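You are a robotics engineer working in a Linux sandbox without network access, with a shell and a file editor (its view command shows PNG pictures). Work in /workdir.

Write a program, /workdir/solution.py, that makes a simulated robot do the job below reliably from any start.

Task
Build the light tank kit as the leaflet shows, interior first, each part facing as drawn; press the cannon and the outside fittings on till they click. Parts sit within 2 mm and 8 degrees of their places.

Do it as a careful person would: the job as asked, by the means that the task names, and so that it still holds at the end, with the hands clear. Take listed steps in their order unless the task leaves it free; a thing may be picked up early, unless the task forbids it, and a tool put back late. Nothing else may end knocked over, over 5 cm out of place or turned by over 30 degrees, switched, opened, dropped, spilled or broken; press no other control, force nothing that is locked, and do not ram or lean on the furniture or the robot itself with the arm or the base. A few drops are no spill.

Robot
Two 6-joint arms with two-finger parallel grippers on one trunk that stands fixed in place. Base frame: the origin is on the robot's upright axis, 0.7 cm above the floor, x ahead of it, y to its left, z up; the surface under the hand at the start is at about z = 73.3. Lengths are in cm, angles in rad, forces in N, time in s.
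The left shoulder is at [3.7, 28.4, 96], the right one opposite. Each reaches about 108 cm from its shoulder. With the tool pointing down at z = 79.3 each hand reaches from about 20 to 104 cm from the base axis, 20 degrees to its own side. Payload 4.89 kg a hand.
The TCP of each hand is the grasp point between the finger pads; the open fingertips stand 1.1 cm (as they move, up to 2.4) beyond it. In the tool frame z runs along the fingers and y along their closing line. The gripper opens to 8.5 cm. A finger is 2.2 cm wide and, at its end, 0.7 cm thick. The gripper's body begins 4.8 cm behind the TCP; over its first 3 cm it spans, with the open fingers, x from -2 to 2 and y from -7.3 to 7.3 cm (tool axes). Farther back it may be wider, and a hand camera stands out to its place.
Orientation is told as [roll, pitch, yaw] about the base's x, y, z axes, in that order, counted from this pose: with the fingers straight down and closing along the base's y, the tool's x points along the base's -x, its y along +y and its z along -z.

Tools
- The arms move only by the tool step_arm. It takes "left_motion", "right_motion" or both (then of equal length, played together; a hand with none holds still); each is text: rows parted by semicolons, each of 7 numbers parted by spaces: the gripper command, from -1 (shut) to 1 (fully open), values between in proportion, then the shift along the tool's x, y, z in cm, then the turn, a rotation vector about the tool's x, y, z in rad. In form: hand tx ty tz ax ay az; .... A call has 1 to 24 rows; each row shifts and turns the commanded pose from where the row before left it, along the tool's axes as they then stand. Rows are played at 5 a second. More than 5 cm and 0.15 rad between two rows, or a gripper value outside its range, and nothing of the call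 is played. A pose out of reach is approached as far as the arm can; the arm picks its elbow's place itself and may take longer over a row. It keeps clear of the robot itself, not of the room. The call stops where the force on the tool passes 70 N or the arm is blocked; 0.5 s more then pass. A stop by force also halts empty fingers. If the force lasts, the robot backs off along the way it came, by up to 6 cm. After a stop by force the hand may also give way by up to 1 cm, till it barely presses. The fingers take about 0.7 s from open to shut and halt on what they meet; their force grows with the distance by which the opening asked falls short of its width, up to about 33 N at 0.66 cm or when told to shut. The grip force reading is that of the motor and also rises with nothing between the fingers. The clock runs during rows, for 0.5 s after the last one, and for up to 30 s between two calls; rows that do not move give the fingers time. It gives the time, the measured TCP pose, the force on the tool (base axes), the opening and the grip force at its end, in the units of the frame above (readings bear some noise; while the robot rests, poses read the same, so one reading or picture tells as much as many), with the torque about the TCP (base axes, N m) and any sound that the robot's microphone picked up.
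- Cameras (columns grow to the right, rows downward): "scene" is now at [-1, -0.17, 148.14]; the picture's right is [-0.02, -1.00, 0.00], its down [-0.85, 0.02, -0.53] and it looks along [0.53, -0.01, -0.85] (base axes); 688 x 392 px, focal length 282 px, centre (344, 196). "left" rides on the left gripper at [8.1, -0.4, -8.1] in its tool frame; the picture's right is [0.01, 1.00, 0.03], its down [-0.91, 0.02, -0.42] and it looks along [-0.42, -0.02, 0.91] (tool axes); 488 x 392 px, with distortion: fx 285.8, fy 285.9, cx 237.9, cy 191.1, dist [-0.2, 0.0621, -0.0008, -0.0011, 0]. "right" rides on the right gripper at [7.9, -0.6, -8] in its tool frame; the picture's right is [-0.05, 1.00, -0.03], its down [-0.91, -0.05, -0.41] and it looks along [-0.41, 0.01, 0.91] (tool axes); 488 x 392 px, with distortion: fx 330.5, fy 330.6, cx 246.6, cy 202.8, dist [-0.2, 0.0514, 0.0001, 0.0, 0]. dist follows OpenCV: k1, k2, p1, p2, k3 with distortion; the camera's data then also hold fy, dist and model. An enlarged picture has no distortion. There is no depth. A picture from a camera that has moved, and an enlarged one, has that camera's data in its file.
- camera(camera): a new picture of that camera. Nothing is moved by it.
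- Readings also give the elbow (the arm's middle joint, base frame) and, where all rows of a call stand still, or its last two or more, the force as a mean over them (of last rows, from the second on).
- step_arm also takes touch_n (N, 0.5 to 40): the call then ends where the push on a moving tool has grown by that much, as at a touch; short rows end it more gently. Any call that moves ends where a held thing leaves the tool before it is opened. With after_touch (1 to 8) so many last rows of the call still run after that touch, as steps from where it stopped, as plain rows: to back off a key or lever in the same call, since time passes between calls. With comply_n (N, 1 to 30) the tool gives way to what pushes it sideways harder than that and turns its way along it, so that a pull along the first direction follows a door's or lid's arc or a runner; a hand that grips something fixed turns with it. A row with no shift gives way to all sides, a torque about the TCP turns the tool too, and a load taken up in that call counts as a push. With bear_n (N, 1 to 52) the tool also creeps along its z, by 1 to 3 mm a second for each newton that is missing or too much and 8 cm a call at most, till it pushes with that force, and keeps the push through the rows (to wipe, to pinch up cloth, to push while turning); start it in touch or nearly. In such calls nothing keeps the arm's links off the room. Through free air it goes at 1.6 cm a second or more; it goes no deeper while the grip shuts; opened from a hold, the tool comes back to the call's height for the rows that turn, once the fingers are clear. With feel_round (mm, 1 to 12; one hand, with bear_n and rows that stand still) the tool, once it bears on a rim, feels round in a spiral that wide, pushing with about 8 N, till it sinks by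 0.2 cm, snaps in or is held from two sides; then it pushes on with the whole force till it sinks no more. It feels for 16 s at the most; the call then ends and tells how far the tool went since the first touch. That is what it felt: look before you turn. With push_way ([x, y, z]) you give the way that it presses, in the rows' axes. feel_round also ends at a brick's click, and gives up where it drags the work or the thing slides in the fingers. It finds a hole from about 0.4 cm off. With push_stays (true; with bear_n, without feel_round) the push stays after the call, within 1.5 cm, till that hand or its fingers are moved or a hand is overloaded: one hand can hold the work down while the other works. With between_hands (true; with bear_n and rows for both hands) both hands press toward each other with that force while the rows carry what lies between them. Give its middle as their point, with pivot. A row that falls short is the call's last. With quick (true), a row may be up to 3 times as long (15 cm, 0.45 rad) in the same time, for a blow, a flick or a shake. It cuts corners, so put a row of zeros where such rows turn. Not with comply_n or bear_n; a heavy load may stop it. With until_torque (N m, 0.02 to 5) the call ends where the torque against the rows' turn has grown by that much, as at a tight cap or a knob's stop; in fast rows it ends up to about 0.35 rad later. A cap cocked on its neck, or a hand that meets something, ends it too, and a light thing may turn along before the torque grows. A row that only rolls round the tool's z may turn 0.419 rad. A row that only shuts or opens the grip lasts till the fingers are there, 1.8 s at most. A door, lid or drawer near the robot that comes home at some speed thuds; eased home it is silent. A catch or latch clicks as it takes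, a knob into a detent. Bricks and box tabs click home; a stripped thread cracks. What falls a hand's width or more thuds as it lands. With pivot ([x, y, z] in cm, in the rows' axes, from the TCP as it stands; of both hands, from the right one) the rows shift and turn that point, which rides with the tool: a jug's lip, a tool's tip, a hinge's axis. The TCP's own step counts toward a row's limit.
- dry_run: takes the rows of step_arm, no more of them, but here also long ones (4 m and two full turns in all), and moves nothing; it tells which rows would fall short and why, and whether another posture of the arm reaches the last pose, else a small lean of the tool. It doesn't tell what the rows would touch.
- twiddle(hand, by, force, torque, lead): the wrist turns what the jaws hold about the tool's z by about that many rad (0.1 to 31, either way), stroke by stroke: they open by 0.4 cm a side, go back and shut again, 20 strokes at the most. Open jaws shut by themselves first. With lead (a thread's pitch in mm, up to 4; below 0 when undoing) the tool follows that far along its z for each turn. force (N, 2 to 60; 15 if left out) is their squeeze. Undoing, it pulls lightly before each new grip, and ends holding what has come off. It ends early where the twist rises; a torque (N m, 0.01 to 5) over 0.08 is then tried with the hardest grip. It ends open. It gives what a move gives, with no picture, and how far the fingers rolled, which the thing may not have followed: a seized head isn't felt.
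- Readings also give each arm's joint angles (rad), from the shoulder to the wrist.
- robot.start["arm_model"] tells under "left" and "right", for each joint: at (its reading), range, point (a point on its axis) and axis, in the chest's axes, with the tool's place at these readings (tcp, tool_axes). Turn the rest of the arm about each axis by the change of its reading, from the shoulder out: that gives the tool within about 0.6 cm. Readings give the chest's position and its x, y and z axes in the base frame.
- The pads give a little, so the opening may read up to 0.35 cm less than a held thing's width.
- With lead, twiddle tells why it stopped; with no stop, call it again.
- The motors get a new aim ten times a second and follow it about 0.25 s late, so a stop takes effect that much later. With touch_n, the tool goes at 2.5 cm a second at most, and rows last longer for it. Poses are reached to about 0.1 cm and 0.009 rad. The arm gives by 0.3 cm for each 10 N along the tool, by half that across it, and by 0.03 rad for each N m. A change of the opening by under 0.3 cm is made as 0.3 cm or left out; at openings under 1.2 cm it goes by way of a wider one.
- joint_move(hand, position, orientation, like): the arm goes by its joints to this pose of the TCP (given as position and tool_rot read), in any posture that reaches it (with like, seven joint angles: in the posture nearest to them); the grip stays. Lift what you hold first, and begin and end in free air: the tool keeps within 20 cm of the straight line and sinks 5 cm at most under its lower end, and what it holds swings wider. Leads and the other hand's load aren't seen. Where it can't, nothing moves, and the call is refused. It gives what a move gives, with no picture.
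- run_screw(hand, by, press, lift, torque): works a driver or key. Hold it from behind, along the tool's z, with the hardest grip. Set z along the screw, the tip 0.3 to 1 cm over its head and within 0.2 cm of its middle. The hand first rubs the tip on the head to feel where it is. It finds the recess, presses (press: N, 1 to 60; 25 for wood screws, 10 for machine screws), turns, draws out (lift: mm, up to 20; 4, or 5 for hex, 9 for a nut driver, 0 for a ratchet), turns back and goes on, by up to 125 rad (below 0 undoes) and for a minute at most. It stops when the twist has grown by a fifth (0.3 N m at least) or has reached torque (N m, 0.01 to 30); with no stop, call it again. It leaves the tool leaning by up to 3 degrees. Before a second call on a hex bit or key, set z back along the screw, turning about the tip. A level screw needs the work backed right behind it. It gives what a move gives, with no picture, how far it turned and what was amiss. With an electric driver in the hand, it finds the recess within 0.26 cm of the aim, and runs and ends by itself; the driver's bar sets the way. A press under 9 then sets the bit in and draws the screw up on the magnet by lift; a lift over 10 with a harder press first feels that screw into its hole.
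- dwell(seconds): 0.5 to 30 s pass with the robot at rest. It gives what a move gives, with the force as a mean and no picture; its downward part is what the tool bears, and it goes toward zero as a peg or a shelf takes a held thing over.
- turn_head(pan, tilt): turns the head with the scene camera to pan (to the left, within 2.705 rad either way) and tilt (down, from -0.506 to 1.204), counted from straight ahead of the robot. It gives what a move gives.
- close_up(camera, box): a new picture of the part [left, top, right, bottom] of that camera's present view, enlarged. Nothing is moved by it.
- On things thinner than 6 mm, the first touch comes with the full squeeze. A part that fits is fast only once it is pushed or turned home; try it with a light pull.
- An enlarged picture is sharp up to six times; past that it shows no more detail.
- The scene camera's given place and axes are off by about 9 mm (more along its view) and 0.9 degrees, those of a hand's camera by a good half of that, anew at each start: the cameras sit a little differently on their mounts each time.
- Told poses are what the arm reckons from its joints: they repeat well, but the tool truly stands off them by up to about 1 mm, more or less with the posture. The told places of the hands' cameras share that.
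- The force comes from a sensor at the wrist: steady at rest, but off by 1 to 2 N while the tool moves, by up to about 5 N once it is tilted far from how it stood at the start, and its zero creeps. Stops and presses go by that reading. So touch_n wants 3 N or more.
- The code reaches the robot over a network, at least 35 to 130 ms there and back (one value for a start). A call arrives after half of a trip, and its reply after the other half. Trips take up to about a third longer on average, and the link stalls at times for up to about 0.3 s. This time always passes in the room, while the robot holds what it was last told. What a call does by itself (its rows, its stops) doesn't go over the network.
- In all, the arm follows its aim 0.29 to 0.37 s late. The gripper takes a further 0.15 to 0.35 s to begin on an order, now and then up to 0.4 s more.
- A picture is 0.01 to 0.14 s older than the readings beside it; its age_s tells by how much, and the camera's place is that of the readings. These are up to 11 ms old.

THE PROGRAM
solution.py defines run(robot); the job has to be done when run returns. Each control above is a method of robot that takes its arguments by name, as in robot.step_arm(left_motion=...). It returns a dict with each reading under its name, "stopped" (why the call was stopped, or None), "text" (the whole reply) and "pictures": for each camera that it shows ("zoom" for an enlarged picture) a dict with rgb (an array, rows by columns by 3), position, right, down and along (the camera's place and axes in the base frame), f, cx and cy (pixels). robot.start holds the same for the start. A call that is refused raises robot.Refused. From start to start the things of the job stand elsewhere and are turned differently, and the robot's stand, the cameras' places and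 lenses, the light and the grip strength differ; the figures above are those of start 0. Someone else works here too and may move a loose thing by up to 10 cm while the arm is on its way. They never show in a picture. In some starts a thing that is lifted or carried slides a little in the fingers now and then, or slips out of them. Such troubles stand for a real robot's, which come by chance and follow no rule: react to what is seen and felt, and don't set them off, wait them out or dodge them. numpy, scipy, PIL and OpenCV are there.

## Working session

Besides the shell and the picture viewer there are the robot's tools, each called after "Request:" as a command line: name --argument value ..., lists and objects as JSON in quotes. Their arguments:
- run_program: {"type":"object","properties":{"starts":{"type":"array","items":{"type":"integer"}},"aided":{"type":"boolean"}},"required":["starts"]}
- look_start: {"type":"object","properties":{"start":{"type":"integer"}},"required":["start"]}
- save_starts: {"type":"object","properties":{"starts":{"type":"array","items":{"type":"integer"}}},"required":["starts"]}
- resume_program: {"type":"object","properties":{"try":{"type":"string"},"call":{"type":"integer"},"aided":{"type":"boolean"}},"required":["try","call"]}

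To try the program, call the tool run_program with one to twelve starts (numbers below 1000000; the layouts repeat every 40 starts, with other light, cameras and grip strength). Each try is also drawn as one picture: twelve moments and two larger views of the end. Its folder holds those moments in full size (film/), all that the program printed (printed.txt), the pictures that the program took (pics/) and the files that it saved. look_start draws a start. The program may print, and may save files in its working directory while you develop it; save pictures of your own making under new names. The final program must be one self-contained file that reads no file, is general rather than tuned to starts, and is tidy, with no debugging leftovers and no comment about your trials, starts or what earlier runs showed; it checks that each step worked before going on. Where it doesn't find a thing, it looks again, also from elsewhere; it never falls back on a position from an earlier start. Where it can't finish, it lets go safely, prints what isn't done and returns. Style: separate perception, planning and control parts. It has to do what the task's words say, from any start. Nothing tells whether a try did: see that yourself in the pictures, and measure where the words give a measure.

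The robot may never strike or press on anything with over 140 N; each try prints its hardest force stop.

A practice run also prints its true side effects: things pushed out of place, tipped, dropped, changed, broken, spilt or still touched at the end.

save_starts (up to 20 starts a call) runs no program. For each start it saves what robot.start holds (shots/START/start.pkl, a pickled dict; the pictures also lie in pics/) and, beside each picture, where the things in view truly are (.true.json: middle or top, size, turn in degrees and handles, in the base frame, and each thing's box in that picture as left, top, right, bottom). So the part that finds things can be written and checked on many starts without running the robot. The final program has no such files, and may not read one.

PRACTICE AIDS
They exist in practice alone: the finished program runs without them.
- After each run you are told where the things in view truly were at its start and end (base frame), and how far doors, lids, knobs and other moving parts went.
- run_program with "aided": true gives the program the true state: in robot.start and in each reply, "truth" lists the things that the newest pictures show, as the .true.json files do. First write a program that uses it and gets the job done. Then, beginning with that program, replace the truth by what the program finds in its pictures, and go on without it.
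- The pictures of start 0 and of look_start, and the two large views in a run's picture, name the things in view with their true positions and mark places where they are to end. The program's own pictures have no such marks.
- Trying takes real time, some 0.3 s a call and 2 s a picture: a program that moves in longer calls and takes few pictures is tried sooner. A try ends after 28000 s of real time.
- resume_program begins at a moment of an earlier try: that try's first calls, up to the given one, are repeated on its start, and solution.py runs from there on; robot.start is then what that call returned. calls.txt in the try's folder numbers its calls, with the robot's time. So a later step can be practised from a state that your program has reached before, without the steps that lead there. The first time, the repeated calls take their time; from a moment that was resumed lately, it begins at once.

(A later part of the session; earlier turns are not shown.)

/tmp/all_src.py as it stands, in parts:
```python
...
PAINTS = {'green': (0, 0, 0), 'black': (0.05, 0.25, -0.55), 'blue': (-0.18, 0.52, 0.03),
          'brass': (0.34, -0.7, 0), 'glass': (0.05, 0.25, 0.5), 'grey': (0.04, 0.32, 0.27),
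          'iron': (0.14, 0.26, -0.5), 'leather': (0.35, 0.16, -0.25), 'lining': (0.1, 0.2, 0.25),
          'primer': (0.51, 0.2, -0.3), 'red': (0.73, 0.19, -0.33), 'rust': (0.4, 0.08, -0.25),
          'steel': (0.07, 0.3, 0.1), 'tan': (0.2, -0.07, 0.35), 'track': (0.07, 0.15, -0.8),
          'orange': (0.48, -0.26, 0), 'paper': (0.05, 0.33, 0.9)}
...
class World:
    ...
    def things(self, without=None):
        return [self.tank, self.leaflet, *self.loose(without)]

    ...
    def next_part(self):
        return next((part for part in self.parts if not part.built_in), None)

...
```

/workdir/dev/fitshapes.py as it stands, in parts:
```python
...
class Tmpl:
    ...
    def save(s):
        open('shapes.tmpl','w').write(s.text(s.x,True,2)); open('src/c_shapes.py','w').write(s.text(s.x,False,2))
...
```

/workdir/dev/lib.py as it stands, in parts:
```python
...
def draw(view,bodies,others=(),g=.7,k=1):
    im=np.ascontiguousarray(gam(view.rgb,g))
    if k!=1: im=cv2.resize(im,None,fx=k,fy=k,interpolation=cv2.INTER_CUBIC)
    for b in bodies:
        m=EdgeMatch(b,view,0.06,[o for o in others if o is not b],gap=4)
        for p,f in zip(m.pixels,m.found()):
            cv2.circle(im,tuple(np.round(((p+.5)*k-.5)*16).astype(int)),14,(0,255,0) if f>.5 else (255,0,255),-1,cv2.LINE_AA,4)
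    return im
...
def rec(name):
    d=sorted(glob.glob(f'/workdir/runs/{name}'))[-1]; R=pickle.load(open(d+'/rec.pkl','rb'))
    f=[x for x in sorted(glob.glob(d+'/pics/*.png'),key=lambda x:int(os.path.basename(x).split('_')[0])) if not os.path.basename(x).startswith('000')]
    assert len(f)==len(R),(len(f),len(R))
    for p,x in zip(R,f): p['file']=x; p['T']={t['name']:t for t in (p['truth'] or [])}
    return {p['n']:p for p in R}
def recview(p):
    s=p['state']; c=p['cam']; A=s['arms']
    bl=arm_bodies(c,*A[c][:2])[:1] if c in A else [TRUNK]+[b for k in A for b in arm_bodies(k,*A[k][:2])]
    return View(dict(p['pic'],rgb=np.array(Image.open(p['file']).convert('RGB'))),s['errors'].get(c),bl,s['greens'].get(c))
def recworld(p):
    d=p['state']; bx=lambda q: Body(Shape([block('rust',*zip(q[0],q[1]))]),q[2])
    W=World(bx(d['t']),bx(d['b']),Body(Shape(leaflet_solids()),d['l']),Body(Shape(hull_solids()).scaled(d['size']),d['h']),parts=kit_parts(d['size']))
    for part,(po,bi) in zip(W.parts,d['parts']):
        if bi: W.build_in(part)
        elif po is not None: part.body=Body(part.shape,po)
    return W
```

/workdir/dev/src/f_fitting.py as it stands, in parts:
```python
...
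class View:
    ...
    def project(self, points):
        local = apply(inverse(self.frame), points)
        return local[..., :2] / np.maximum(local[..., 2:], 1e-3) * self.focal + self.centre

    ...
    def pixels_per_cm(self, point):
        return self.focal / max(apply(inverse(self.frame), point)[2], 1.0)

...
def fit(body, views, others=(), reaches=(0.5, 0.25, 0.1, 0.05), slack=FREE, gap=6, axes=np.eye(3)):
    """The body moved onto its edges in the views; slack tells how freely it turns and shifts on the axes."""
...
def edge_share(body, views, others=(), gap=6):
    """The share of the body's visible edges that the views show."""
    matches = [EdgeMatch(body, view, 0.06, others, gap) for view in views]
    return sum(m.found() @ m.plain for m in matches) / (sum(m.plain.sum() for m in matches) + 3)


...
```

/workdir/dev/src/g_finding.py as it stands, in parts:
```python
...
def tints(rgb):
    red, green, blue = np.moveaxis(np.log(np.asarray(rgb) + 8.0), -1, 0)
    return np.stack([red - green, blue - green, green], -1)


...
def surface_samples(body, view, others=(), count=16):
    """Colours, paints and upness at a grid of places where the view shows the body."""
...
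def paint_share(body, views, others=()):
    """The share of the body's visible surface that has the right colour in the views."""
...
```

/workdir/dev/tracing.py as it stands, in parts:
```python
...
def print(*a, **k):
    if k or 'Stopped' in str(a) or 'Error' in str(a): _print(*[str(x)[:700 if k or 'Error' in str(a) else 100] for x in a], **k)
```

Request:
run_program --starts '[65,67,68,69,71,72,73,74,75,76,77,78]' --aided true

```text
start 65: the program ran to its end; ended at 1179 s after 531 calls; force stops 0; side effects: none; picture: runs/028_start65/film.png
truly, at the start (base frame, cm): tank lower hull middle [72.8, 4.3, 77.5], turned -89.0 degrees; model gearbox middle [78.6, 30.4, 76.7], turned -150.0 degrees; model seat middle [55.0, 5.7, 76.9], turned 81.0 degrees; shell bin middle [84.3, -19.7, 76.8], turned 37.0 degrees; model engine middle [87.4, -40.5, 75.9], turned -131.0 degrees; model radiator middle [78.2, 39.1, 76.8], turned -54.0 degrees; model fuel cell middle [56.1, -16.7, 76.7], turned 52.0 degrees; tank nose deck middle [63.5, -21.5, 76.2], turned -5.0 degrees; tank turret deck middle [71.9, -43.6, 75.4], turned -88.0 degrees; tank grille deck middle [70.2, 24.3, 75.9], turned 71.0 degrees; tank exhaust deck middle [69.8, 33.8, 76.3], turned 99.0 degrees; tank turret middle [72.3, -25.2, 76.7], turned -40.0 degrees; model cannon middle [61.1, 21.1, 75.9], turned -77.0 degrees; tank cupola middle [54.5, 27.2, 75.8], turned -110.0 degrees; model searchlight middle [61.4, -36.8, 75.2], turned 29.0 degrees; round tank hatch middle [79.0, 19.4, 75.7], turned -175.0 degrees
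truly, at the end (base frame, cm): tank lower hull middle [72.8, 4.3, 77.5], turned -89.0 degrees; model gearbox middle [72.9, -4.2, 78.3], turned 91.0 degrees; model seat middle [72.9, -0.9, 78.5], turned -89.0 degrees; shell bin middle [72.8, 3.1, 78.4], turned 91.0 degrees; model radiator middle [72.6, 12.0, 78.4], turned -89.0 degrees; tank nose deck middle [73.0, -3.8, 80.7], turned -89.0 degrees; tank turret deck middle [72.8, 2.2, 80.7], turned -89.0 degrees; tank grille deck middle [72.7, 7.9, 80.4], turned -89.0 degrees; tank exhaust deck middle [72.5, 13.3, 80.8], turned -89.0 degrees; tank turret middle [72.9, 1.2, 83.0], turned -89.0 degrees; model cannon middle [73.0, -5.6, 82.8], turned -89.0 degrees; tank cupola middle [73.8, 3.4, 84.8], turned -88.0 degrees; model searchlight middle [71.2, 1.0, 85.1], turned -90.0 degrees; round tank hatch middle [75.9, -4.2, 82.0], turned -123.0 degrees; model locker middle [66.9, 2.1, 80.3], turned -89.0 degrees; model fuel drum middle [78.5, 12.9, 80.7], turned 91.0 degrees

start 67: the program ran to its end; ended at 1550 s after 622 calls; force stops 0; side effects: none; picture: runs/028_start67/film.png
truly, at the start (base frame, cm): tank lower hull middle [76.1, 19.1, 77.7], turned -49.0 degrees; model gearbox middle [63.4, 39.8, 77.0], turned 105.0 degrees; model seat middle [41.1, 38.1, 76.2], turned -13.0 degrees; shell bin middle [96.2, -1.4, 77.1], turned 119.0 degrees; model engine middle [94.5, -20.1, 77.0], turned -40.0 degrees; model radiator middle [66.1, 2.6, 77.0], turned 132.0 degrees; model fuel cell middle [56.2, 44.7, 77.0], turned -114.0 degrees; tank nose deck middle [103.8, -12.8, 76.5], turned 96.0 degrees; tank turret deck middle [86.0, -8.8, 76.5], turned 165.0 degrees; tank grille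 deck middle [58.1, 28.6, 76.2], turned -51.0 degrees; tank exhaust deck middle [52.2, 34.4, 76.5], turned 152.0 degrees; tank turret middle [74.3, -12.7, 76.9], turned -24.0 degrees; model cannon middle [51.4, 20.9, 76.2], turned -57.0 degrees; tank cupola middle [68.0, 41.4, 75.7], turned -128.0 degrees; model searchlight middle [89.9, -25.1, 76.0], turned -34.0 degrees; round tank hatch middle [59.2, 11.3, 75.9], turned 40.0 degrees
truly, at the end (base frame, cm): tank lower hull middle [76.2, 19.1, 77.7], turned -49.0 degrees; model gearbox middle [81.6, 13.0, 78.5], turned 131.0 degrees; model seat middle [79.5, 15.3, 78.7], turned -49.0 degrees; model engine middle [73.6, 22.0, 78.6], turned -48.0 degrees; model radiator middle [71.3, 24.6, 78.6], turned 131.0 degrees; model fuel cell middle [70.0, 26.1, 78.5], turned 131.0 degrees; tank nose deck middle [81.3, 13.2, 80.7], turned -49.0 degrees; tank turret deck middle [77.5, 17.6, 80.7], turned -48.0 degrees; tank grille deck middle [73.9, 21.7, 80.5], turned -48.0 degrees; tank exhaust deck middle [70.5, 25.6, 80.8], turned -49.0 degrees; tank turret middle [78.2, 16.9, 82.9], turned -48.0 degrees; model cannon middle [82.6, 12.0, 82.8], turned -48.0 degrees; tank cupola middle [68.0, 41.4, 75.7], turned -128.0 degrees; model searchlight middle [89.9, -25.1, 76.0], turned -34.0 degrees; round tank hatch middle [59.2, 11.3, 75.9], turned 40.0 degrees; model locker middle [63.7, 35.3, 76.1], turned -153.0 degrees
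Error     if _N[0] > _LIM[0]: raise RuntimeError('dev picture limit')
                        ^^^^^^^^^^^^^^^^^^^^^^^^^^^^^^^^^^^^^^^
RuntimeError: dev picture limit

start 68: the program ran to its end; ended at 1410 s after 614 calls; force stops 0; side effects: none; picture: runs/028_start68/film.png
truly, at the start (base frame, cm): tank lower hull middle [60.5, 4.6, 77.2], turned -85.0 degrees; model gearbox middle [66.1, 33.7, 76.4], turned -115.0 degrees; model seat middle [50.8, 1.9, 76.6], turned -120.0 degrees; shell bin middle [52.6, -38.1, 75.7], turned -10.0 degrees; model engine middle [58.8, -17.5, 76.5], turned -95.0 degrees; model radiator middle [66.4, 38.8, 76.5], turned 165.0 degrees; model fuel cell middle [60.0, -10.6, 76.4], turned 162.0 degrees; tank nose deck middle [63.3, -27.4, 75.9], turned 11.0 degrees; tank turret deck middle [70.1, -42.3, 75.1], turned -160.0 degrees; tank grille deck middle [57.0, 26.0, 75.6], turned 95.0 degrees; tank exhaust deck middle [56.2, 33.9, 76.0], turned 96.0 degrees; tank turret middle [52.5, -19.6, 76.4], turned 113.0 degrees; model cannon middle [47.2, 26.1, 75.6], turned -45.0 degrees; tank cupola middle [68.0, 22.8, 75.5], turned 24.0 degrees; model searchlight middle [73.9, -29.1, 75.4], turned 159.0 degrees; round tank hatch middle [55.3, 44.7, 74.5], turned 20.0 degrees
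truly, at the end (base frame, cm): tank lower hull middle [60.5, 4.6, 77.2], turned -85.0 degrees; model gearbox middle [61.3, -3.6, 78.0], turned 96.0 degrees; model seat middle [61.0, -0.5, 78.1], turned -84.0 degrees; model engine middle [60.1, 8.5, 78.0], turned -84.0 degrees; model radiator middle [59.7, 12.0, 78.0], turned 95.0 degrees; model fuel cell middle [59.6, 14.0, 78.0], turned 95.0 degrees; tank nose deck middle [61.2, -3.2, 80.3], turned -85.0 degrees; tank turret deck middle [60.7, 2.5, 80.3], turned -85.0 degrees; tank grille deck middle [60.1, 8.0, 80.0], turned -85.0 degrees; tank exhaust deck middle [59.6, 13.3, 80.3], turned -85.0 degrees; tank turret middle [60.8, 1.5, 82.5], turned -85.0 degrees; model cannon middle [61.3, -5.1, 82.3], turned -85.0 degrees; tank cupola middle [61.5, 3.7, 84.3], turned 50.0 degrees; model searchlight middle [59.1, 1.2, 84.5], turned -86.0 degrees; round tank hatch middle [64.1, -3.5, 81.5], turned -35.0 degrees; model locker middle [55.0, 2.0, 79.9], turned -85.0 degrees

start 69: the program ran to its end; ended at 1474 s after 712 calls; force stops 0; side effects: none; picture: runs/028_start69/film.png
truly, at the start (base frame, cm): tank lower hull middle [48.3, -9.4, 77.9], turned -79.0 degrees; model gearbox middle [56.6, 21.9, 77.0], turned 92.0 degrees; model seat middle [33.2, 14.8, 77.2], turned -140.0 degrees; shell bin middle [42.1, -55.4, 76.3], turned 117.0 degrees; model engine middle [56.4, -38.9, 77.1], turned 151.0 degrees; model radiator middle [56.6, 28.2, 77.1], turned -167.0 degrees; model fuel cell middle [36.7, -3.9, 77.0], turned -148.0 degrees; tank nose deck middle [37.0, -24.9, 76.5], turned 164.0 degrees; tank turret deck middle [39.7, -43.2, 76.5], turned 131.0 degrees; tank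 grille deck middle [47.9, 24.5, 76.2], turned 83.0 degrees; tank exhaust deck middle [47.9, 15.4, 76.6], turned -85.0 degrees; tank turret middle [45.2, -30.2, 77.0], turned -81.0 degrees; model cannon middle [37.3, 14.0, 76.2], turned 102.0 degrees; tank cupola middle [39.7, 23.1, 76.1], turned 96.0 degrees; model searchlight middle [52.1, -49.2, 75.1], turned -57.0 degrees; round tank hatch middle [55.7, 7.2, 76.0], turned 1.0 degrees
truly, at the end (base frame, cm): tank lower hull middle [48.3, -9.4, 77.9], turned -79.0 degrees; model gearbox middle [49.9, -17.8, 78.7], turned 101.0 degrees; model radiator middle [46.8, -1.8, 78.7], turned 101.0 degrees; tank nose deck middle [49.8, -17.4, 81.0], turned -79.0 degrees; tank turret deck middle [48.7, -11.5, 81.0], turned -79.0 degrees; tank grille deck middle [47.6, -5.9, 80.7], turned -79.0 degrees; tank exhaust deck middle [46.6, -0.5, 81.1], turned -79.0 degrees; tank turret middle [49.0, -12.6, 83.3], turned -79.0 degrees; model cannon middle [50.2, -19.4, 83.2], turned -80.0 degrees; tank cupola middle [49.5, -10.3, 85.2], turned 101.0 degrees; model searchlight middle [47.3, -13.1, 85.5], turned -80.0 degrees; round tank hatch middle [52.8, -17.3, 82.3], turned -6.0 degrees; model locker middle [54.5, -10.4, 80.6], turned 101.0 degrees; model fuel drum middle [34.6, -10.2, 76.6], turned 90.0 degrees; model locker middle [42.9, -12.6, 80.6], turned 101.0 degrees; model fuel drum middle [58.3, -24.4, 76.2], turned 172.0 degrees
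Error     if _N[0] > _LIM[0]: raise RuntimeError('dev picture limit')
                        ^^^^^^^^^^^^^^^^^^^^^^^^^^^^^^^^^^^^^^^
RuntimeError: dev picture limit

start 71: the program ran to its end; ended at 1469 s after 642 calls; force stops 0; side effects: none; picture: runs/028_start71/film.png
truly, at the start (base frame, cm): tank lower hull middle [80.5, -3.2, 78.0], turned -83.0 degrees; model gearbox middle [89.1, 24.0, 77.1], turned -113.0 degrees; model seat middle [62.6, 29.9, 77.3], turned 142.0 degrees; shell bin middle [80.3, -27.8, 77.2], turned 54.0 degrees; model engine middle [87.5, -40.9, 77.2], turned -169.0 degrees; model radiator middle [86.4, 31.6, 77.2], turned 38.0 degrees; model fuel cell middle [68.9, 2.2, 77.1], turned -10.0 degrees; tank nose deck middle [77.7, -34.5, 76.6], turned 80.0 degrees; tank turret deck middle [84.3, -50.6, 75.7], turned 39.0 degrees; tank grille deck middle [78.3, 26.9, 76.3], turned 89.0 degrees; tank exhaust deck middle [78.1, 18.7, 76.7], turned 90.0 degrees; tank turret middle [63.3, -30.0, 77.1], turned 126.0 degrees; model cannon middle [69.2, 17.3, 76.3], turned -101.0 degrees; tank cupola middle [63.6, 19.9, 76.2], turned -162.0 degrees; model searchlight middle [68.4, -47.7, 75.6], turned -131.0 degrees; round tank hatch middle [91.6, 28.0, 76.0], turned -42.0 degrees
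truly, at the end (base frame, cm): tank lower hull middle [80.6, -3.2, 78.0], turned -83.0 degrees; model gearbox middle [81.7, -12.0, 78.8], turned 97.0 degrees; model seat middle [81.2, -8.7, 79.0], turned -83.0 degrees; shell bin middle [80.8, -4.5, 78.9], turned 97.0 degrees; model radiator middle [79.7, 4.7, 78.9], turned -83.0 degrees; model fuel cell middle [79.5, 6.9, 78.8], turned -84.0 degrees; tank nose deck middle [81.6, -11.6, 81.3], turned -83.0 degrees; tank turret deck middle [80.9, -5.4, 81.3], turned -83.0 degrees; tank grille deck middle [80.2, 0.4, 80.9], turned -83.0 degrees; tank exhaust deck middle [79.6, 6.0, 81.3], turned -83.0 degrees; tank turret middle [81.0, -6.5, 83.6], turned -83.0 degrees; model cannon middle [81.8, -13.6, 83.5], turned -83.0 degrees; tank cupola middle [81.7, -4.2, 85.6], turned -174.0 degrees; model searchlight middle [79.3, -7.0, 85.9], turned -83.0 degrees; round tank hatch middle [84.7, -11.8, 82.6], turned -99.0 degrees; model locker middle [87.0, -4.7, 80.8], turned -83.0 degrees

start 72: the program ran to its end; ended at 1365 s after 614 calls; force stops 0; side effects: none; picture: runs/028_start72/film.png
truly, at the start (base frame, cm): tank lower hull middle [49.5, -6.9, 78.1], turned -110.0 degrees; model gearbox middle [62.2, 20.4, 77.3], turned 17.0 degrees; model seat middle [34.4, -13.7, 77.4], turned 126.0 degrees; shell bin middle [43.2, -53.5, 76.5], turned -103.0 degrees; model engine middle [57.7, -25.9, 77.3], turned 127.0 degrees; model radiator middle [60.5, 25.1, 77.3], turned 102.0 degrees; model fuel cell middle [29.5, -28.7, 77.0], turned -72.0 degrees; tank nose deck middle [32.8, -47.4, 76.4], turned -113.0 degrees; tank turret deck middle [50.9, 24.8, 76.8], turned 71.0 degrees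; tank grille deck middle [47.3, -28.1, 76.4], turned -98.0 degrees; tank exhaust deck middle [51.8, 16.2, 76.8], turned -91.0 degrees; tank turret middle [56.1, -44.7, 77.2], turned -161.0 degrees; model cannon middle [43.2, 13.2, 76.4], turned 94.0 degrees; tank cupola middle [44.6, 33.3, 76.0], turned -119.0 degrees; model searchlight middle [59.6, 10.1, 76.2], turned -16.0 degrees; round tank hatch middle [49.0, -37.3, 76.2], turned 42.0 degrees
truly, at the end (base frame, cm): tank lower hull middle [47.3, -10.5, 78.1], turned -110.0 degrees; model gearbox middle [44.2, -18.7, 79.0], turned -111.0 degrees; model radiator middle [50.0, -3.1, 79.0], turned 69.0 degrees; tank nose deck middle [44.3, -18.3, 81.3], turned -110.0 degrees; tank turret deck middle [46.5, -12.6, 81.3], turned -110.0 degrees; tank grille deck middle [48.5, -7.1, 81.0], turned -110.0 degrees; tank exhaust deck middle [50.4, -1.8, 81.4], turned -110.0 degrees; tank turret middle [46.2, -13.6, 83.7], turned -111.0 degrees; model cannon middle [43.7, -20.1, 83.5], turned -111.0 degrees; tank cupola middle [47.8, -11.8, 85.6], turned 159.0 degrees; model searchlight middle [44.4, -13.1, 85.9], turned -111.0 degrees; round tank hatch middle [47.0, -19.9, 82.7], turned 37.0 degrees; model locker middle [52.2, -14.7, 80.9], turned -110.0 degrees; model fuel drum middle [55.9, -4.5, 81.4], turned 70.0 degrees; model locker middle [40.8, -10.5, 80.9], turned -110.0 degrees; model fuel drum middle [44.6, -0.3, 81.4], turned 70.0 degrees

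start 73: the program ran to its end; ended at 1243 s after 569 calls; force stops 0; side effects: none; picture: runs/028_start73/film.png
truly, at the start (base frame, cm): tank lower hull middle [58.1, 2.7, 77.8], turned -87.0 degrees; model gearbox middle [64.4, 30.6, 76.9], turned 166.0 degrees; model seat middle [41.6, 27.9, 77.1], turned 126.0 degrees; shell bin middle [51.1, -42.6, 76.2], turned 159.0 degrees; model engine middle [67.3, -22.1, 77.0], turned -50.0 degrees; model radiator middle [48.0, -4.2, 77.0], turned 13.0 degrees; model fuel cell middle [62.3, 37.2, 76.9], turned 66.0 degrees; tank nose deck middle [63.2, -43.9, 75.5], turned -162.0 degrees; tank turret deck middle [59.0, -18.5, 76.4], turned 175.0 degrees; tank grille deck middle [54.3, 21.6, 76.1], turned 96.0 degrees; tank exhaust deck middle [51.5, 32.4, 76.5], turned 107.0 degrees; tank turret middle [49.4, -21.1, 76.9], turned 103.0 degrees; model cannon middle [46.4, 19.6, 76.1], turned 92.0 degrees; tank cupola middle [53.3, 42.8, 75.1], turned 116.0 degrees; model searchlight middle [41.4, -32.8, 75.4], turned 97.0 degrees; round tank hatch middle [70.2, 25.5, 75.0], turned 177.0 degrees
truly, at the end (base frame, cm): tank lower hull middle [58.1, 2.7, 77.8], turned -87.0 degrees; model gearbox middle [58.5, -6.3, 78.7], turned 93.0 degrees; model seat middle [58.4, -2.9, 78.8], turned -88.0 degrees; model radiator middle [57.6, 10.9, 78.7], turned -87.0 degrees; model fuel cell middle [57.5, 13.1, 78.7], turned -87.0 degrees; tank nose deck middle [58.5, -5.9, 81.1], turned -87.0 degrees; tank turret deck middle [58.2, 0.4, 81.1], turned -87.0 degrees; tank grille deck middle [57.9, 6.5, 80.8], turned -87.0 degrees; tank exhaust deck middle [57.6, 12.2, 81.2], turned -87.0 degrees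; tank turret middle [58.3, -0.8, 83.6], turned -88.0 degrees; model cannon middle [58.6, -8.0, 83.4], turned -88.0 degrees; tank cupola middle [59.2, 1.6, 85.6], turned 92.0 degrees; model searchlight middle [56.5, -1.1, 85.9], turned -88.0 degrees; round tank hatch middle [61.7, -6.3, 82.5], turned 163.0 degrees; model locker middle [64.5, 0.8, 80.7], turned -87.0 degrees; model fuel drum middle [63.9, 12.0, 81.2], turned 93.0 degrees

start 74: the program ran to its end; ended at 1460 s after 723 calls; force stops 0; side effects: none; picture: runs/028_start74/film.png
truly, at the start (base frame, cm): tank lower hull middle [46.0, -4.5, 76.7], turned -108.0 degrees; model gearbox middle [55.3, 23.9, 75.8], turned -110.0 degrees; model seat middle [27.5, -8.9, 76.0], turned 111.0 degrees; shell bin middle [51.3, -49.8, 75.0], turned 3.0 degrees; model engine middle [53.2, -41.8, 75.9], turned 130.0 degrees; model radiator middle [55.6, 27.8, 75.9], turned -91.0 degrees; model fuel cell middle [26.6, -39.6, 75.8], turned -169.0 degrees; tank nose deck middle [37.3, -40.6, 75.3], turned 79.0 degrees; tank turret deck middle [39.4, -28.9, 75.3], turned -178.0 degrees; tank grille deck middle [45.6, 16.4, 75.0], turned 87.0 degrees; tank exhaust deck middle [31.5, -30.2, 75.4], turned 3.0 degrees; tank turret middle [47.1, 25.7, 75.8], turned -1.0 degrees; model cannon middle [36.8, 13.8, 75.0], turned 88.0 degrees; tank cupola middle [32.6, 19.1, 74.9], turned -106.0 degrees; model searchlight middle [34.7, -47.7, 74.2], turned -86.0 degrees; round tank hatch middle [57.4, 18.2, 74.7], turned -69.0 degrees
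truly, at the end (base frame, cm): tank lower hull middle [46.0, -4.4, 76.7], turned -108.0 degrees; model gearbox middle [43.3, -12.9, 77.5], turned 72.0 degrees; model radiator middle [48.6, 3.2, 77.6], turned 72.0 degrees; tank nose deck middle [43.4, -12.5, 79.9], turned -108.0 degrees; tank turret deck middle [45.4, -6.5, 79.9], turned -108.0 degrees; tank grille deck middle [47.2, -0.9, 79.6], turned -108.0 degrees; tank exhaust deck middle [48.9, 4.5, 80.0], turned -108.0 degrees; tank turret middle [45.1, -7.6, 82.3], turned -108.0 degrees; model cannon middle [42.9, -14.4, 82.2], turned -108.0 degrees; tank cupola middle [46.7, -5.7, 84.3], turned -107.0 degrees; model searchlight middle [43.3, -7.2, 84.6], turned -107.0 degrees; round tank hatch middle [46.2, -14.0, 81.3], turned -92.0 degrees; model locker middle [51.2, -8.5, 79.5], turned 72.0 degrees; model fuel drum middle [32.7, -0.4, 74.9], turned 135.0 degrees; model locker middle [39.5, -4.7, 79.5], turned 72.0 degrees; model fuel drum middle [54.6, 2.0, 80.0], turned -108.0 degrees
Error     if _N[0] > _LIM[0]: raise RuntimeError('dev picture limit')
                        ^^^^^^^^^^^^^^^^^^^^^^^^^^^^^^^^^^^^^^^
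RuntimeError: dev picture limit

start 75: the program ran to its end; ended at 1351 s after 583 calls; force stops 0; side effects: none; picture: runs/028_start75/film.png
truly, at the start (base frame, cm): tank lower hull middle [81.2, 4.2, 78.2], turned -88.0 degrees; model gearbox middle [86.8, 29.9, 77.4], turned -51.0 degrees; model seat middle [65.3, 39.3, 77.6], turned -152.0 degrees; shell bin middle [92.2, -18.6, 77.5], turned 153.0 degrees; model engine middle [83.8, -19.5, 77.5], turned 120.0 degrees; model radiator middle [69.0, 4.2, 77.5], turned -99.0 degrees; model fuel cell middle [85.9, 37.4, 77.4], turned 10.0 degrees; tank nose deck middle [78.6, -27.0, 77.0], turned -82.0 degrees; tank turret deck middle [65.8, -34.4, 76.6], turned 12.0 degrees; tank grille deck middle [79.5, 26.0, 76.7], turned 104.0 degrees; tank exhaust deck middle [78.2, 34.1, 77.0], turned 87.0 degrees; tank turret middle [73.2, -17.9, 77.4], turned -179.0 degrees; model cannon middle [70.6, 21.9, 76.7], turned 87.0 degrees; tank cupola middle [64.3, 34.2, 76.6], turned 10.0 degrees; model searchlight middle [74.3, -35.4, 76.0], turned -68.0 degrees; round tank hatch middle [91.0, 29.0, 76.4], turned 121.0 degrees
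truly, at the end (base frame, cm): tank lower hull middle [81.1, 4.2, 78.2], turned -88.0 degrees; model gearbox middle [81.4, -3.8, 79.0], turned -88.0 degrees; model seat middle [81.2, -0.7, 79.1], turned -87.0 degrees; shell bin middle [81.1, 3.1, 79.1], turned -88.0 degrees; model engine middle [80.9, 8.0, 79.0], turned -88.0 degrees; model radiator middle [80.8, 11.4, 79.0], turned -88.0 degrees; model fuel cell middle [80.7, 13.4, 79.0], turned -88.0 degrees; tank nose deck middle [81.4, -3.4, 81.1], turned -88.0 degrees; tank turret deck middle [81.1, 2.2, 81.1], turned -88.0 degrees; tank grille deck middle [80.9, 7.6, 80.9], turned -87.0 degrees; tank exhaust deck middle [80.7, 12.6, 81.2], turned -88.0 degrees; tank turret middle [81.2, 1.2, 83.3], turned -88.0 degrees; model cannon middle [81.4, -5.2, 83.2], turned -88.0 degrees; tank cupola middle [81.9, 3.3, 85.1], turned 3.0 degrees; model searchlight middle [79.6, 1.0, 85.3], turned -87.0 degrees; round tank hatch middle [84.1, -3.8, 82.3], turned 86.0 degrees

start 76: the program ran to its end; ended at 1235 s after 560 calls; force stops 0; side effects: none; picture: runs/028_start76/film.png
truly, at the start (base frame, cm): tank lower hull middle [71.0, -1.9, 78.3], turned -99.0 degrees; model gearbox middle [78.4, 30.1, 77.5], turned 100.0 degrees; model seat middle [50.8, 4.4, 76.8], turned -105.0 degrees; shell bin middle [57.4, -31.8, 77.6], turned -107.0 degrees; model engine middle [77.5, -21.3, 77.5], turned -166.0 degrees; model radiator middle [77.7, 35.2, 77.5], turned -170.0 degrees; model fuel cell middle [57.8, -7.0, 77.5], turned 100.0 degrees; tank nose deck middle [68.6, 31.7, 76.9], turned 79.0 degrees; tank turret deck middle [78.5, -46.2, 76.1], turned -132.0 degrees; tank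 grille deck middle [83.4, -30.5, 76.6], turned 167.0 degrees; tank exhaust deck middle [68.6, 20.6, 77.0], turned 84.0 degrees; tank turret middle [60.4, -45.8, 76.6], turned -126.0 degrees; model cannon middle [58.9, 23.2, 76.6], turned 77.0 degrees; tank cupola middle [53.8, 20.1, 76.5], turned 50.0 degrees; model searchlight middle [71.6, -25.0, 76.4], turned -94.0 degrees; round tank hatch middle [81.7, 26.7, 76.3], turned 178.0 degrees
truly, at the end (base frame, cm): tank lower hull middle [70.9, -1.9, 78.3], turned -99.0 degrees; model gearbox middle [69.5, -10.7, 79.2], turned 81.0 degrees; model seat middle [70.1, -7.3, 79.3], turned -99.0 degrees; model engine middle [71.6, 2.4, 79.2], turned -99.0 degrees; model radiator middle [72.2, 6.2, 79.2], turned 81.0 degrees; model fuel cell middle [72.5, 8.2, 79.2], turned 81.0 degrees; tank nose deck middle [69.6, -10.2, 81.6], turned -99.0 degrees; tank turret deck middle [70.6, -4.0, 81.6], turned -99.0 degrees; tank grille deck middle [71.5, 1.8, 81.3], turned -99.0 degrees; tank exhaust deck middle [72.4, 7.5, 81.7], turned -99.0 degrees; tank turret middle [70.4, -5.1, 84.0], turned -99.0 degrees; model cannon middle [69.3, -12.2, 83.8], turned -99.0 degrees; tank cupola middle [71.7, -3.0, 86.0], turned 36.0 degrees; model searchlight middle [68.6, -5.1, 86.3], turned -100.0 degrees; round tank hatch middle [72.6, -11.2, 82.9], turned 155.0 degrees; model locker middle [76.6, -5.0, 81.2], turned 81.0 degrees

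start 77: the program ran to its end; ended at 1175 s after 559 calls; force stops 0; side effects: none; picture: runs/028_start77/film.png
truly, at the start (base frame, cm): tank lower hull middle [66.2, 4.7, 78.2], turned -72.0 degrees; model gearbox middle [72.8, 32.4, 77.5], turned 162.0 degrees; model seat middle [46.8, 30.2, 77.6], turned 142.0 degrees; shell bin middle [80.4, -39.4, 76.7], turned -148.0 degrees; model engine middle [70.3, -37.3, 77.0], turned 13.0 degrees; model radiator middle [78.2, -8.9, 77.5], turned -22.0 degrees; model fuel cell middle [69.5, 39.2, 77.5], turned -85.0 degrees; tank nose deck middle [60.6, -39.0, 76.6], turned 7.0 degrees; tank turret deck middle [54.1, -15.4, 77.0], turned -104.0 degrees; tank grille deck middle [62.0, 26.4, 76.7], turned -114.0 degrees; tank exhaust deck middle [62.3, 35.0, 77.0], turned -90.0 degrees; tank turret middle [76.0, -19.1, 77.4], turned -109.0 degrees; model cannon middle [54.7, 22.8, 76.7], turned 159.0 degrees; tank cupola middle [50.3, 16.9, 76.6], turned -133.0 degrees; model searchlight middle [54.5, -40.3, 75.6], turned 98.0 degrees; round tank hatch middle [54.6, 10.5, 76.4], turned 156.0 degrees
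truly, at the end (base frame, cm): tank lower hull middle [66.2, 4.7, 78.2], turned -72.0 degrees; model gearbox middle [68.7, -3.1, 79.0], turned 108.0 degrees; model seat middle [67.7, -0.1, 79.2], turned -71.0 degrees; model radiator middle [63.9, 11.8, 79.1], turned -72.0 degrees; model fuel cell middle [63.3, 13.6, 79.0], turned 108.0 degrees; tank nose deck middle [68.6, -2.7, 81.3], turned -72.0 degrees; tank turret deck middle [66.8, 2.8, 81.3], turned -72.0 degrees; tank grille deck middle [65.1, 8.0, 81.0], turned -72.0 degrees; tank exhaust deck middle [63.5, 12.9, 81.3], turned -72.0 degrees; tank turret middle [67.2, 1.8, 83.4], turned -72.0 degrees; model cannon middle [69.2, -4.4, 83.3], turned -72.0 degrees; tank cupola middle [67.4, 4.1, 85.3], turned -117.0 degrees; model searchlight middle [65.7, 1.1, 85.5], turned -71.0 degrees; round tank hatch middle [71.5, -2.3, 82.5], turned 130.0 degrees; model locker middle [72.2, 4.5, 80.9], turned 108.0 degrees; model fuel drum middle [58.3, 10.6, 81.3], turned -72.0 degrees

start 78: the program ran to its end; ended at 1100 s after 504 calls; force stops 0; side effects: none; picture: runs/028_start78/film.png
truly, at the start (base frame, cm): tank lower hull middle [70.2, 3.9, 76.7], turned -89.0 degrees; model gearbox middle [77.6, 30.8, 75.8], turned 79.0 degrees; model seat middle [52.0, 24.7, 76.0], turned 148.0 degrees; shell bin middle [62.0, -45.8, 75.1], turned -40.0 degrees; model engine middle [60.2, -38.5, 75.6], turned 34.0 degrees; model radiator middle [53.8, 4.5, 75.9], turned 103.0 degrees; model fuel cell middle [74.5, 36.7, 75.8], turned -41.0 degrees; tank nose deck middle [67.0, 24.7, 75.3], turned -88.0 degrees; tank turret deck middle [69.2, -19.9, 75.3], turned 94.0 degrees; tank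 grille deck middle [68.2, -30.2, 75.0], turned -126.0 degrees; tank exhaust deck middle [59.8, -22.2, 75.4], turned 3.0 degrees; tank turret middle [69.2, 32.2, 75.8], turned -5.0 degrees; model cannon middle [58.7, 20.1, 75.0], turned 101.0 degrees; tank cupola middle [59.1, 7.4, 74.9], turned -135.0 degrees; model searchlight middle [78.5, -40.1, 73.9], turned 45.0 degrees; round tank hatch middle [53.3, 19.8, 74.7], turned -171.0 degrees
truly, at the end (base frame, cm): tank lower hull middle [70.2, 3.9, 76.7], turned -89.0 degrees; model gearbox middle [70.3, -4.9, 77.5], turned -89.0 degrees; model seat middle [70.2, -1.6, 77.6], turned -89.0 degrees; model radiator middle [70.1, 11.7, 77.5], turned 91.0 degrees; model fuel cell middle [70.0, 13.9, 77.5], turned -89.0 degrees; tank nose deck middle [70.3, -4.5, 79.9], turned -89.0 degrees; tank turret deck middle [70.2, 1.7, 79.9], turned -89.0 degrees; tank grille deck middle [70.1, 7.5, 79.6], turned -89.0 degrees; tank exhaust deck middle [70.0, 13.1, 80.0], turned -89.0 degrees; tank turret middle [70.2, 0.6, 82.2], turned -90.0 degrees; model cannon middle [70.2, -6.5, 82.1], turned -90.0 degrees; tank cupola middle [71.1, 2.8, 84.2], turned -134.0 degrees; model searchlight middle [68.4, 0.4, 84.4], turned -90.0 degrees; round tank hatch middle [73.3, -5.0, 81.2], turned 175.0 degrees; model locker middle [64.2, 1.6, 79.5], turned -89.0 degrees; model fuel drum middle [64.0, 12.4, 79.9], turned -89.0 degrees
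```

```bash
cd /workdir/dev; cat > tl.py <<'EOF'
import re,sys,glob
L=open(glob.glob(f'/workdir/runs/{sys.argv[1]}/trace.txt')[0]).read().splitlines()
i=[k for k,l in enumerate(L) if re.search(sys.argv[2],l)][-1]; n=0; nm=sys.argv[4] if len(sys.argv)>4 else 'zzz'
for l in L[i:]:
    if re.search('tank 0|  pre |stopped in row|REVIEW  \[\]',l) or not l.startswith('['): continue
    if 'seen1' in l: l=l[:l.index('seen1')+6]+' '.join(re.findall(nm+r' [^;|]*',l))+l[l.index('|'):]
    print(l.replace('array','').replace('np.float64','')[:170]); n+=1
    if n>=int(sys.argv[3]): break
EOF
python tl.py 028_start67 BUILT 14 searchlight; echo; python tl.py 028_start69 BUILT 34 drum; echo;  python tl.py 028_start74 BUILT 30 drum
```

```text
[1384 p144] BUILT cannon
[1401 p148]  seen2 searchlight 0.25 [ 90.1 -25.2  75.6] t89 | unseen []
[1411 p150]  seen4 searchlight 0.29 [ 90.  -25.2  75.6] t84 | unseen []
[1420 p150]  STRAY searchlight 0.28 (([ 90. , -25.2,  75.7]), ([-0.54, -0.5 ,  0.68]))
[1445 p159]  seen1 | unseen ['searchlight']
[1462 p168]  seen1 | unseen ['searchlight']
[1473 p170]  seen2  | unseen ['searchlight']
[1484 p170]  STRAY searchlight 0.35 (([71.1, 20.1, 82.2]), ([-0.39,  0.73, -0.56]))
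[1499 p172]  seen2  | unseen ['searchlight']
[1507 p174]  seen4  | unseen ['searchlight']
[1520 p174]  STRAY searchlight 0.12 (([69.6, 25.8, 81.9]), ([-0.98, -0.2 ,  0.06]))
[1539 p176]  seen2  | unseen ['searchlight']
[1549 p176]  STRAY searchlight 0.30 (([75.9, 23. , 82.5]), ([0.52, 0.44, 0.73]))
[1568 p178]  seen2  | unseen ['searchlight']

[1529 p181] BUILT crate
[1535 p183]  seen2 drum 0.42 [ 27.7 -12.   75.3] t86 | unseen []
[1548 p185]  seen4 drum 0.34 [ 27.7 -12.   75.3] t86 | unseen []
[1556 p185]  STRAY drum 0.35 (([ 27.7, -12. ,  75.3]), ([ 0.98, -0.2 ,  0.06]))
[1557 p185] CARRY drum right c3.9 t41/45 X z1.43 w3.67 f0.00 o1.1 MOVE [ 34.7  -10.18  76.48]
[1576 p186]   held 3.67 [-0.03  0.    0.03] [0. 0. 0.]deg
[1587 p186]   let go at [  6.64 -19.32  -4.61] [  0.6  -0.3 -11.1]deg 3.67
[1600 p188]  seen2 drum 0.24 [ 34.7 -10.1  76.5] t0 | unseen []
[1614 p190]  seen4 drum 0.24 [ 34.6 -10.1  76.5] t0 | unseen []
[1624 p190]  STRAY drum 0.24 (([ 34.6, -10.1,  76.5]), ([0., 0., 1.]))
[1658 p203]  seen1 drum 0.28 [ 58.4 -24.4  76.1] t87 | unseen ['drum']
[1676 p216]  seen1 drum 0.28 [ 58.4 -24.4  76.1] t87 | unseen ['drum']
[1690 p218]  seen2  | unseen ['drum']
[1699 p218]  STRAY drum 0.15 (([ 40.1, -14.5,  81.6]), ([ 0.52,  0.  , -0.85]))
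[1717 p220]  seen2  | unseen ['drum']
[1731 p220]  STRAY drum 0.15 (([43.5, -1.6, 82.8]), ([0.48, 0.61, 0.64]))
[1747 p222]  seen2 drum 0.27 [ 34.7 -10.1  76.5] t0 | unseen []
[1753 p222]  STRAY drum 0.28 (([ 34.7, -10.1,  76.5]), ([ 0., -0.,  1.]))
[1768 p224]  seen2 drum 0.35 [ 58.3 -24.4  76.1] t85 | unseen ['drum']
[1777 p226]  seen2 drum 0.26 [ 34.7 -10.1  76.5] t0 | unseen []
[1783 p226]  STRAY drum 0.26 (([ 34.7, -10.1,  76.5]), ([-0.  , -0.01,  1.  ]))
[1799 p228]  seen2  | unseen ['drum']
[1807 p230]  seen2  | unseen ['drum']
[1813 p230]  STRAY drum 0.16 (([ 57.8, -26.2,  77.8]), ([0.7 , 0.67, 0.25]))
[1823 p232]  seen2  | unseen ['drum']
[1830 p234]  seen2 drum 0.44 [ 58.3 -24.4  76.1] t86 | unseen ['drum']
[1839 p236]  seen2  | unseen ['drum']
[1845 p238]  seen2  | unseen ['drum']
[1851 p240]  seen2  | unseen ['drum']
[1861 p242]  seen2  | unseen ['drum']
[1869 p244]  seen2  | unseen ['drum']
[1876 p246]  seen2  | unseen ['drum']
[1887 p248]  seen2  | unseen ['drum']
[1894 p250]  seen2  | unseen ['drum']

[1654 p168] BUILT drum
[1662 p170]  seen2 drum 0.77 [33.8 -3.4 74.9] t86 | unseen []
[1673 p172]  seen4 drum 0.68 [33.8 -3.4 74.9] t85 | unseen []
[1674 p172] CARRY drum right c0.8 t4/1 X z1.70 w3.81 f0.00 o1.1 MOVE [32.75 -0.35 74.83]
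[1687 p173]   held 3.81 [-0.02  0.    0.07] [0. 0. 0.]deg
[1697 p173]   let go at [10.16 -8.18 -4.05] [-77.8 -48.2  49.7]deg 3.81
[1709 p175]  seen2 drum 0.70 [32.6 -0.4 74.9] t85 | unseen []
[1721 p177]  seen4 drum 0.65 [32.7 -0.4 74.9] t85 | unseen []
[1721 p177] CARRY drum left c5.6 t40/45 X z1.30 w3.81 f0.00 o0.6 MOVE [32.75 -0.35 75.25]
[1734 p178] SETBACK the fingers did not get hold of it
[1756 p192]  seen1 drum 0.63 | unseen []
[1770 p194]  seen2 drum 0.73 [32.7 -0.4 74.9] t85 | unseen []
[1783 p196]  seen4 drum 0.73 [32.7 -0.4 74.9] t85 | unseen []
[1792 p198] CARRY drum left c7.1 t40/45 X z1.30 w3.81 f0.00 o0.6 MOVE [32.75 -0.35 75.25]
[1808 p199] SETBACK the fingers did not get hold of it
[1830 p213]  seen1 drum 0.62 | unseen []
[1842 p215]  seen2 drum 0.83 [32.7 -0.5 74.9] t86 | unseen []
[1855 p217]  seen4 drum 0.67 [32.7 -0.4 74.9] t86 | unseen []
[1862 p219] CARRY drum left c8.3 t41/45 X z0.95 w3.81 f0.00 o1.1 MOVE [32.75 -0.35 75.25]
[1878 p220] SETBACK the fingers did not get hold of it
[1897 p234]  seen1 drum 0.61 | unseen []
[1909 p236]  seen2 drum 0.83 [32.7 -0.4 74.9] t85 | unseen []
[1920 p238]  seen4 drum 0.69 [32.7 -0.4 74.9] t85 | unseen []
[1929 p240] CARRY drum left c9.8 t40/45 X z1.30 w3.81 f0.00 o0.6 MOVE [32.75 -0.35 75.25]
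[1943 p241] SETBACK the fingers did not get hold of it
[1960 p255]  seen1 drum 0.61 | unseen []
[1972 p257]  seen2 drum 0.78 [32.7 -0.4 74.9] t86 | unseen []
[1981 p259]  seen4 drum 0.74 [32.7 -0.4 74.9] t86 | unseen []
[1991 p261] CARRY drum left c11.5 t41/45 X z1.30 w3.81 f0.00 o0.6 MOVE [32.75 -0.35 75.25]
[2005 p262] SETBACK the fingers did not get hold of it/workdir/dev/tl.py:5: SyntaxWarning: invalid escape sequence '\['
  if re.search('tank 0|  pre |stopped in row|REVIEW  \[\]',l) or not l.startswith('['): continue
/workdir/dev/tl.py:5: SyntaxWarning: invalid escape sequence '\['
  if re.search('tank 0|  pre |stopped in row|REVIEW  \[\]',l) or not l.startswith('['): continue
/workdir/dev/tl.py:5: SyntaxWarning: invalid escape sequence '\['
  if re.search('tank 0|  pre |stopped in row|REVIEW  \[\]',l) or not l.startswith('['): continue
```

```bash
cd /workdir/dev; sed -i "s/re.search('tank 0/re.search(r'tank 0/" tl.py; grep -A3 "p177\] CARRY\|p198\] CARRY\|p219\] CARRY" ../runs/028_start74/trace.txt | cut -c1-220; cat > t49.py <<'EOF'
from lib import *
ims=[]
for run,ns,name in (('028_start67',(147,148,149,150),'searchlight'),('028_start69',(187,188,189,190),'drum')):
    R=rec(run); W=recworld(R[ns[0]]); p=W.next_part(); V=[recview(R[n]) for n in ns]
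    others=[W.board,*W.things(without=p)]
    b=fit(p.body,V,others)
    for v in V:
        print(run,R[ns[0]]['cam'],'edge %.2f paint %.2f grain %.2f'%(edge_share(b,[v],others,4),paint_share(b,[v],others),v.grain),'green',v.green)
        c,pa,up=surface_samples(b,v,others)
        for q in set(pa): print('   ',q,(pa==q).sum(),'off',np.median(tints(c[pa==q])-v.green-PAINTS[q]-np.clip(1-up[pa==q],0,1.2)[:,None]*[.05,-.08,-.75],0),np.median(c[pa==q],0))
        px=v.project(b.middle).astype(int); h=int(3.2*v.pixels_per_cm(b.middle))
        im=draw(v,[b],others,g=1); ims.append(cv2.resize(im[max(px[1]-h,0):px[1]+h,max(px[0]-h,0):px[0]+h],(320,320)))
Image.fromarray(np.vstack([np.hstack(ims[:4]),np.hstack(ims[4:])])).save('v/a.png')
EOF
python t49.py
```

```text
[1721 p177] CARRY drum left c5.6 t40/45 X z1.30 w3.81 f0.00 o0.6 MOVE [32.75 -0.35 75.25]
[1726 p178]   pre 0.85 [ 0.1  -0.01 -0.07] [-0.1  0.1 -0. ]deg
[1730 p178]       left  stopped in row 12 (left hand): changed by as much as was asked; the comma  [33.83  0.5  77.42] [-1.2, 0.7, 1.5] 4.45
[1734 p178] SETBACK the fingers did not get hold of it
--
[1792 p198] CARRY drum left c7.1 t40/45 X z1.30 w3.81 f0.00 o0.6 MOVE [32.75 -0.35 75.25]
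[1799 p199]   pre 0.88 [ 0.06 -0.01 -0.07] [-0.   0.3 -0. ]deg
[1803 p199]       left  stopped in row 10 (left hand): changed by as much as was asked; the comma  [33.81  0.54 77.47] [-0.7, 0.3, 0.4] 4.48
[1808 p199] SETBACK the fingers did not get hold of it
--
[1862 p219] CARRY drum left c8.3 t41/45 X z0.95 w3.81 f0.00 o1.1 MOVE [32.75 -0.35 75.25]
[1869 p220]   pre 0.85 [ 0.12 -0.01 -0.08] [-0.  -0.1  0. ]deg
[1873 p220]       left  stopped in row 12 (left hand): changed by as much as was asked; the comma  [33.51  0.34 77.39] [-0.6, 0.1, 0.9] 4.86
[1878 p220] SETBACK the fingers did not get hold of it
028_start67 right edge 0.10 paint 0.51 grain 0.72 green [-0.099 -0.378  4.693]
    black 127 off [ 0.042  0.076 -0.02 ] [42.916 42.864 39.053]
    glass 2 off [ 0.281 -0.058 -0.563] [85.202 64.209 49.775]
028_start67 right edge 0.39 paint 0.86 grain 0.64 green [-0.099 -0.378  4.693]
    black 143 off [ 0.006  0.103 -0.196] [34.133 36.057 34.02 ]
028_start67 right edge 0.11 paint 0.51 grain 0.55 green [-0.099 -0.378  4.693]
    track 2 off [0.12  0.103 1.614] [110.586  96.645  76.07 ]
    black 150 off [ 0.095 -0.015  0.077] [54.896 52.308 45.28 ]
    glass 3 off [ 0.295 -0.048 -0.694] [71.256 52.173 40.529]
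028_start67 right edge 0.17 paint 0.31 grain 0.59 green [-0.099 -0.378  4.693]
    black 121 off [ 0.202 -0.057  0.07 ] [57.661 53.218 42.241]
    glass 22 off [ 0.25  -0.004 -0.64 ] [61.929 47.198 37.665]
028_start69 right edge 0.77 paint 0.25 grain 1.36 green [ 0.078 -0.348  4.643]
    orange 109 off [-0.023 -0.709  0.159] [169.724  93.501  16.658]
    iron 11 off [ 0.024 -0.193 -0.137] [27.133 17.97   9.447]
028_start69 right edge 0.75 paint 0.33 grain 1.10 green [ 0.078 -0.348  4.643]
    orange 92 off [-0.017 -0.679  0.078] [155.145  84.361  16.171]
    iron 33 off [ 0.011 -0.13  -0.028] [31.605 22.766 13.728]
028_start69 right edge 0.84 paint 0.30 grain 0.82 green [ 0.068 -0.345  4.604]
    orange 103 off [-0.005 -0.777  0.04 ] [145.461  79.895  12.304]
    iron 25 off [ 0.001 -0.12  -0.221] [37.469 27.985 19.331]
028_start69 right edge 0.84 paint 0.27 grain 0.71 green [ 0.068 -0.345  4.604]
    orange 92 off [-0.006 -0.735 -0.228] [107.618  59.502   9.339]
    iron 35 off [ 0.035 -0.15  -0.372] [18.846 12.494  6.687]
```

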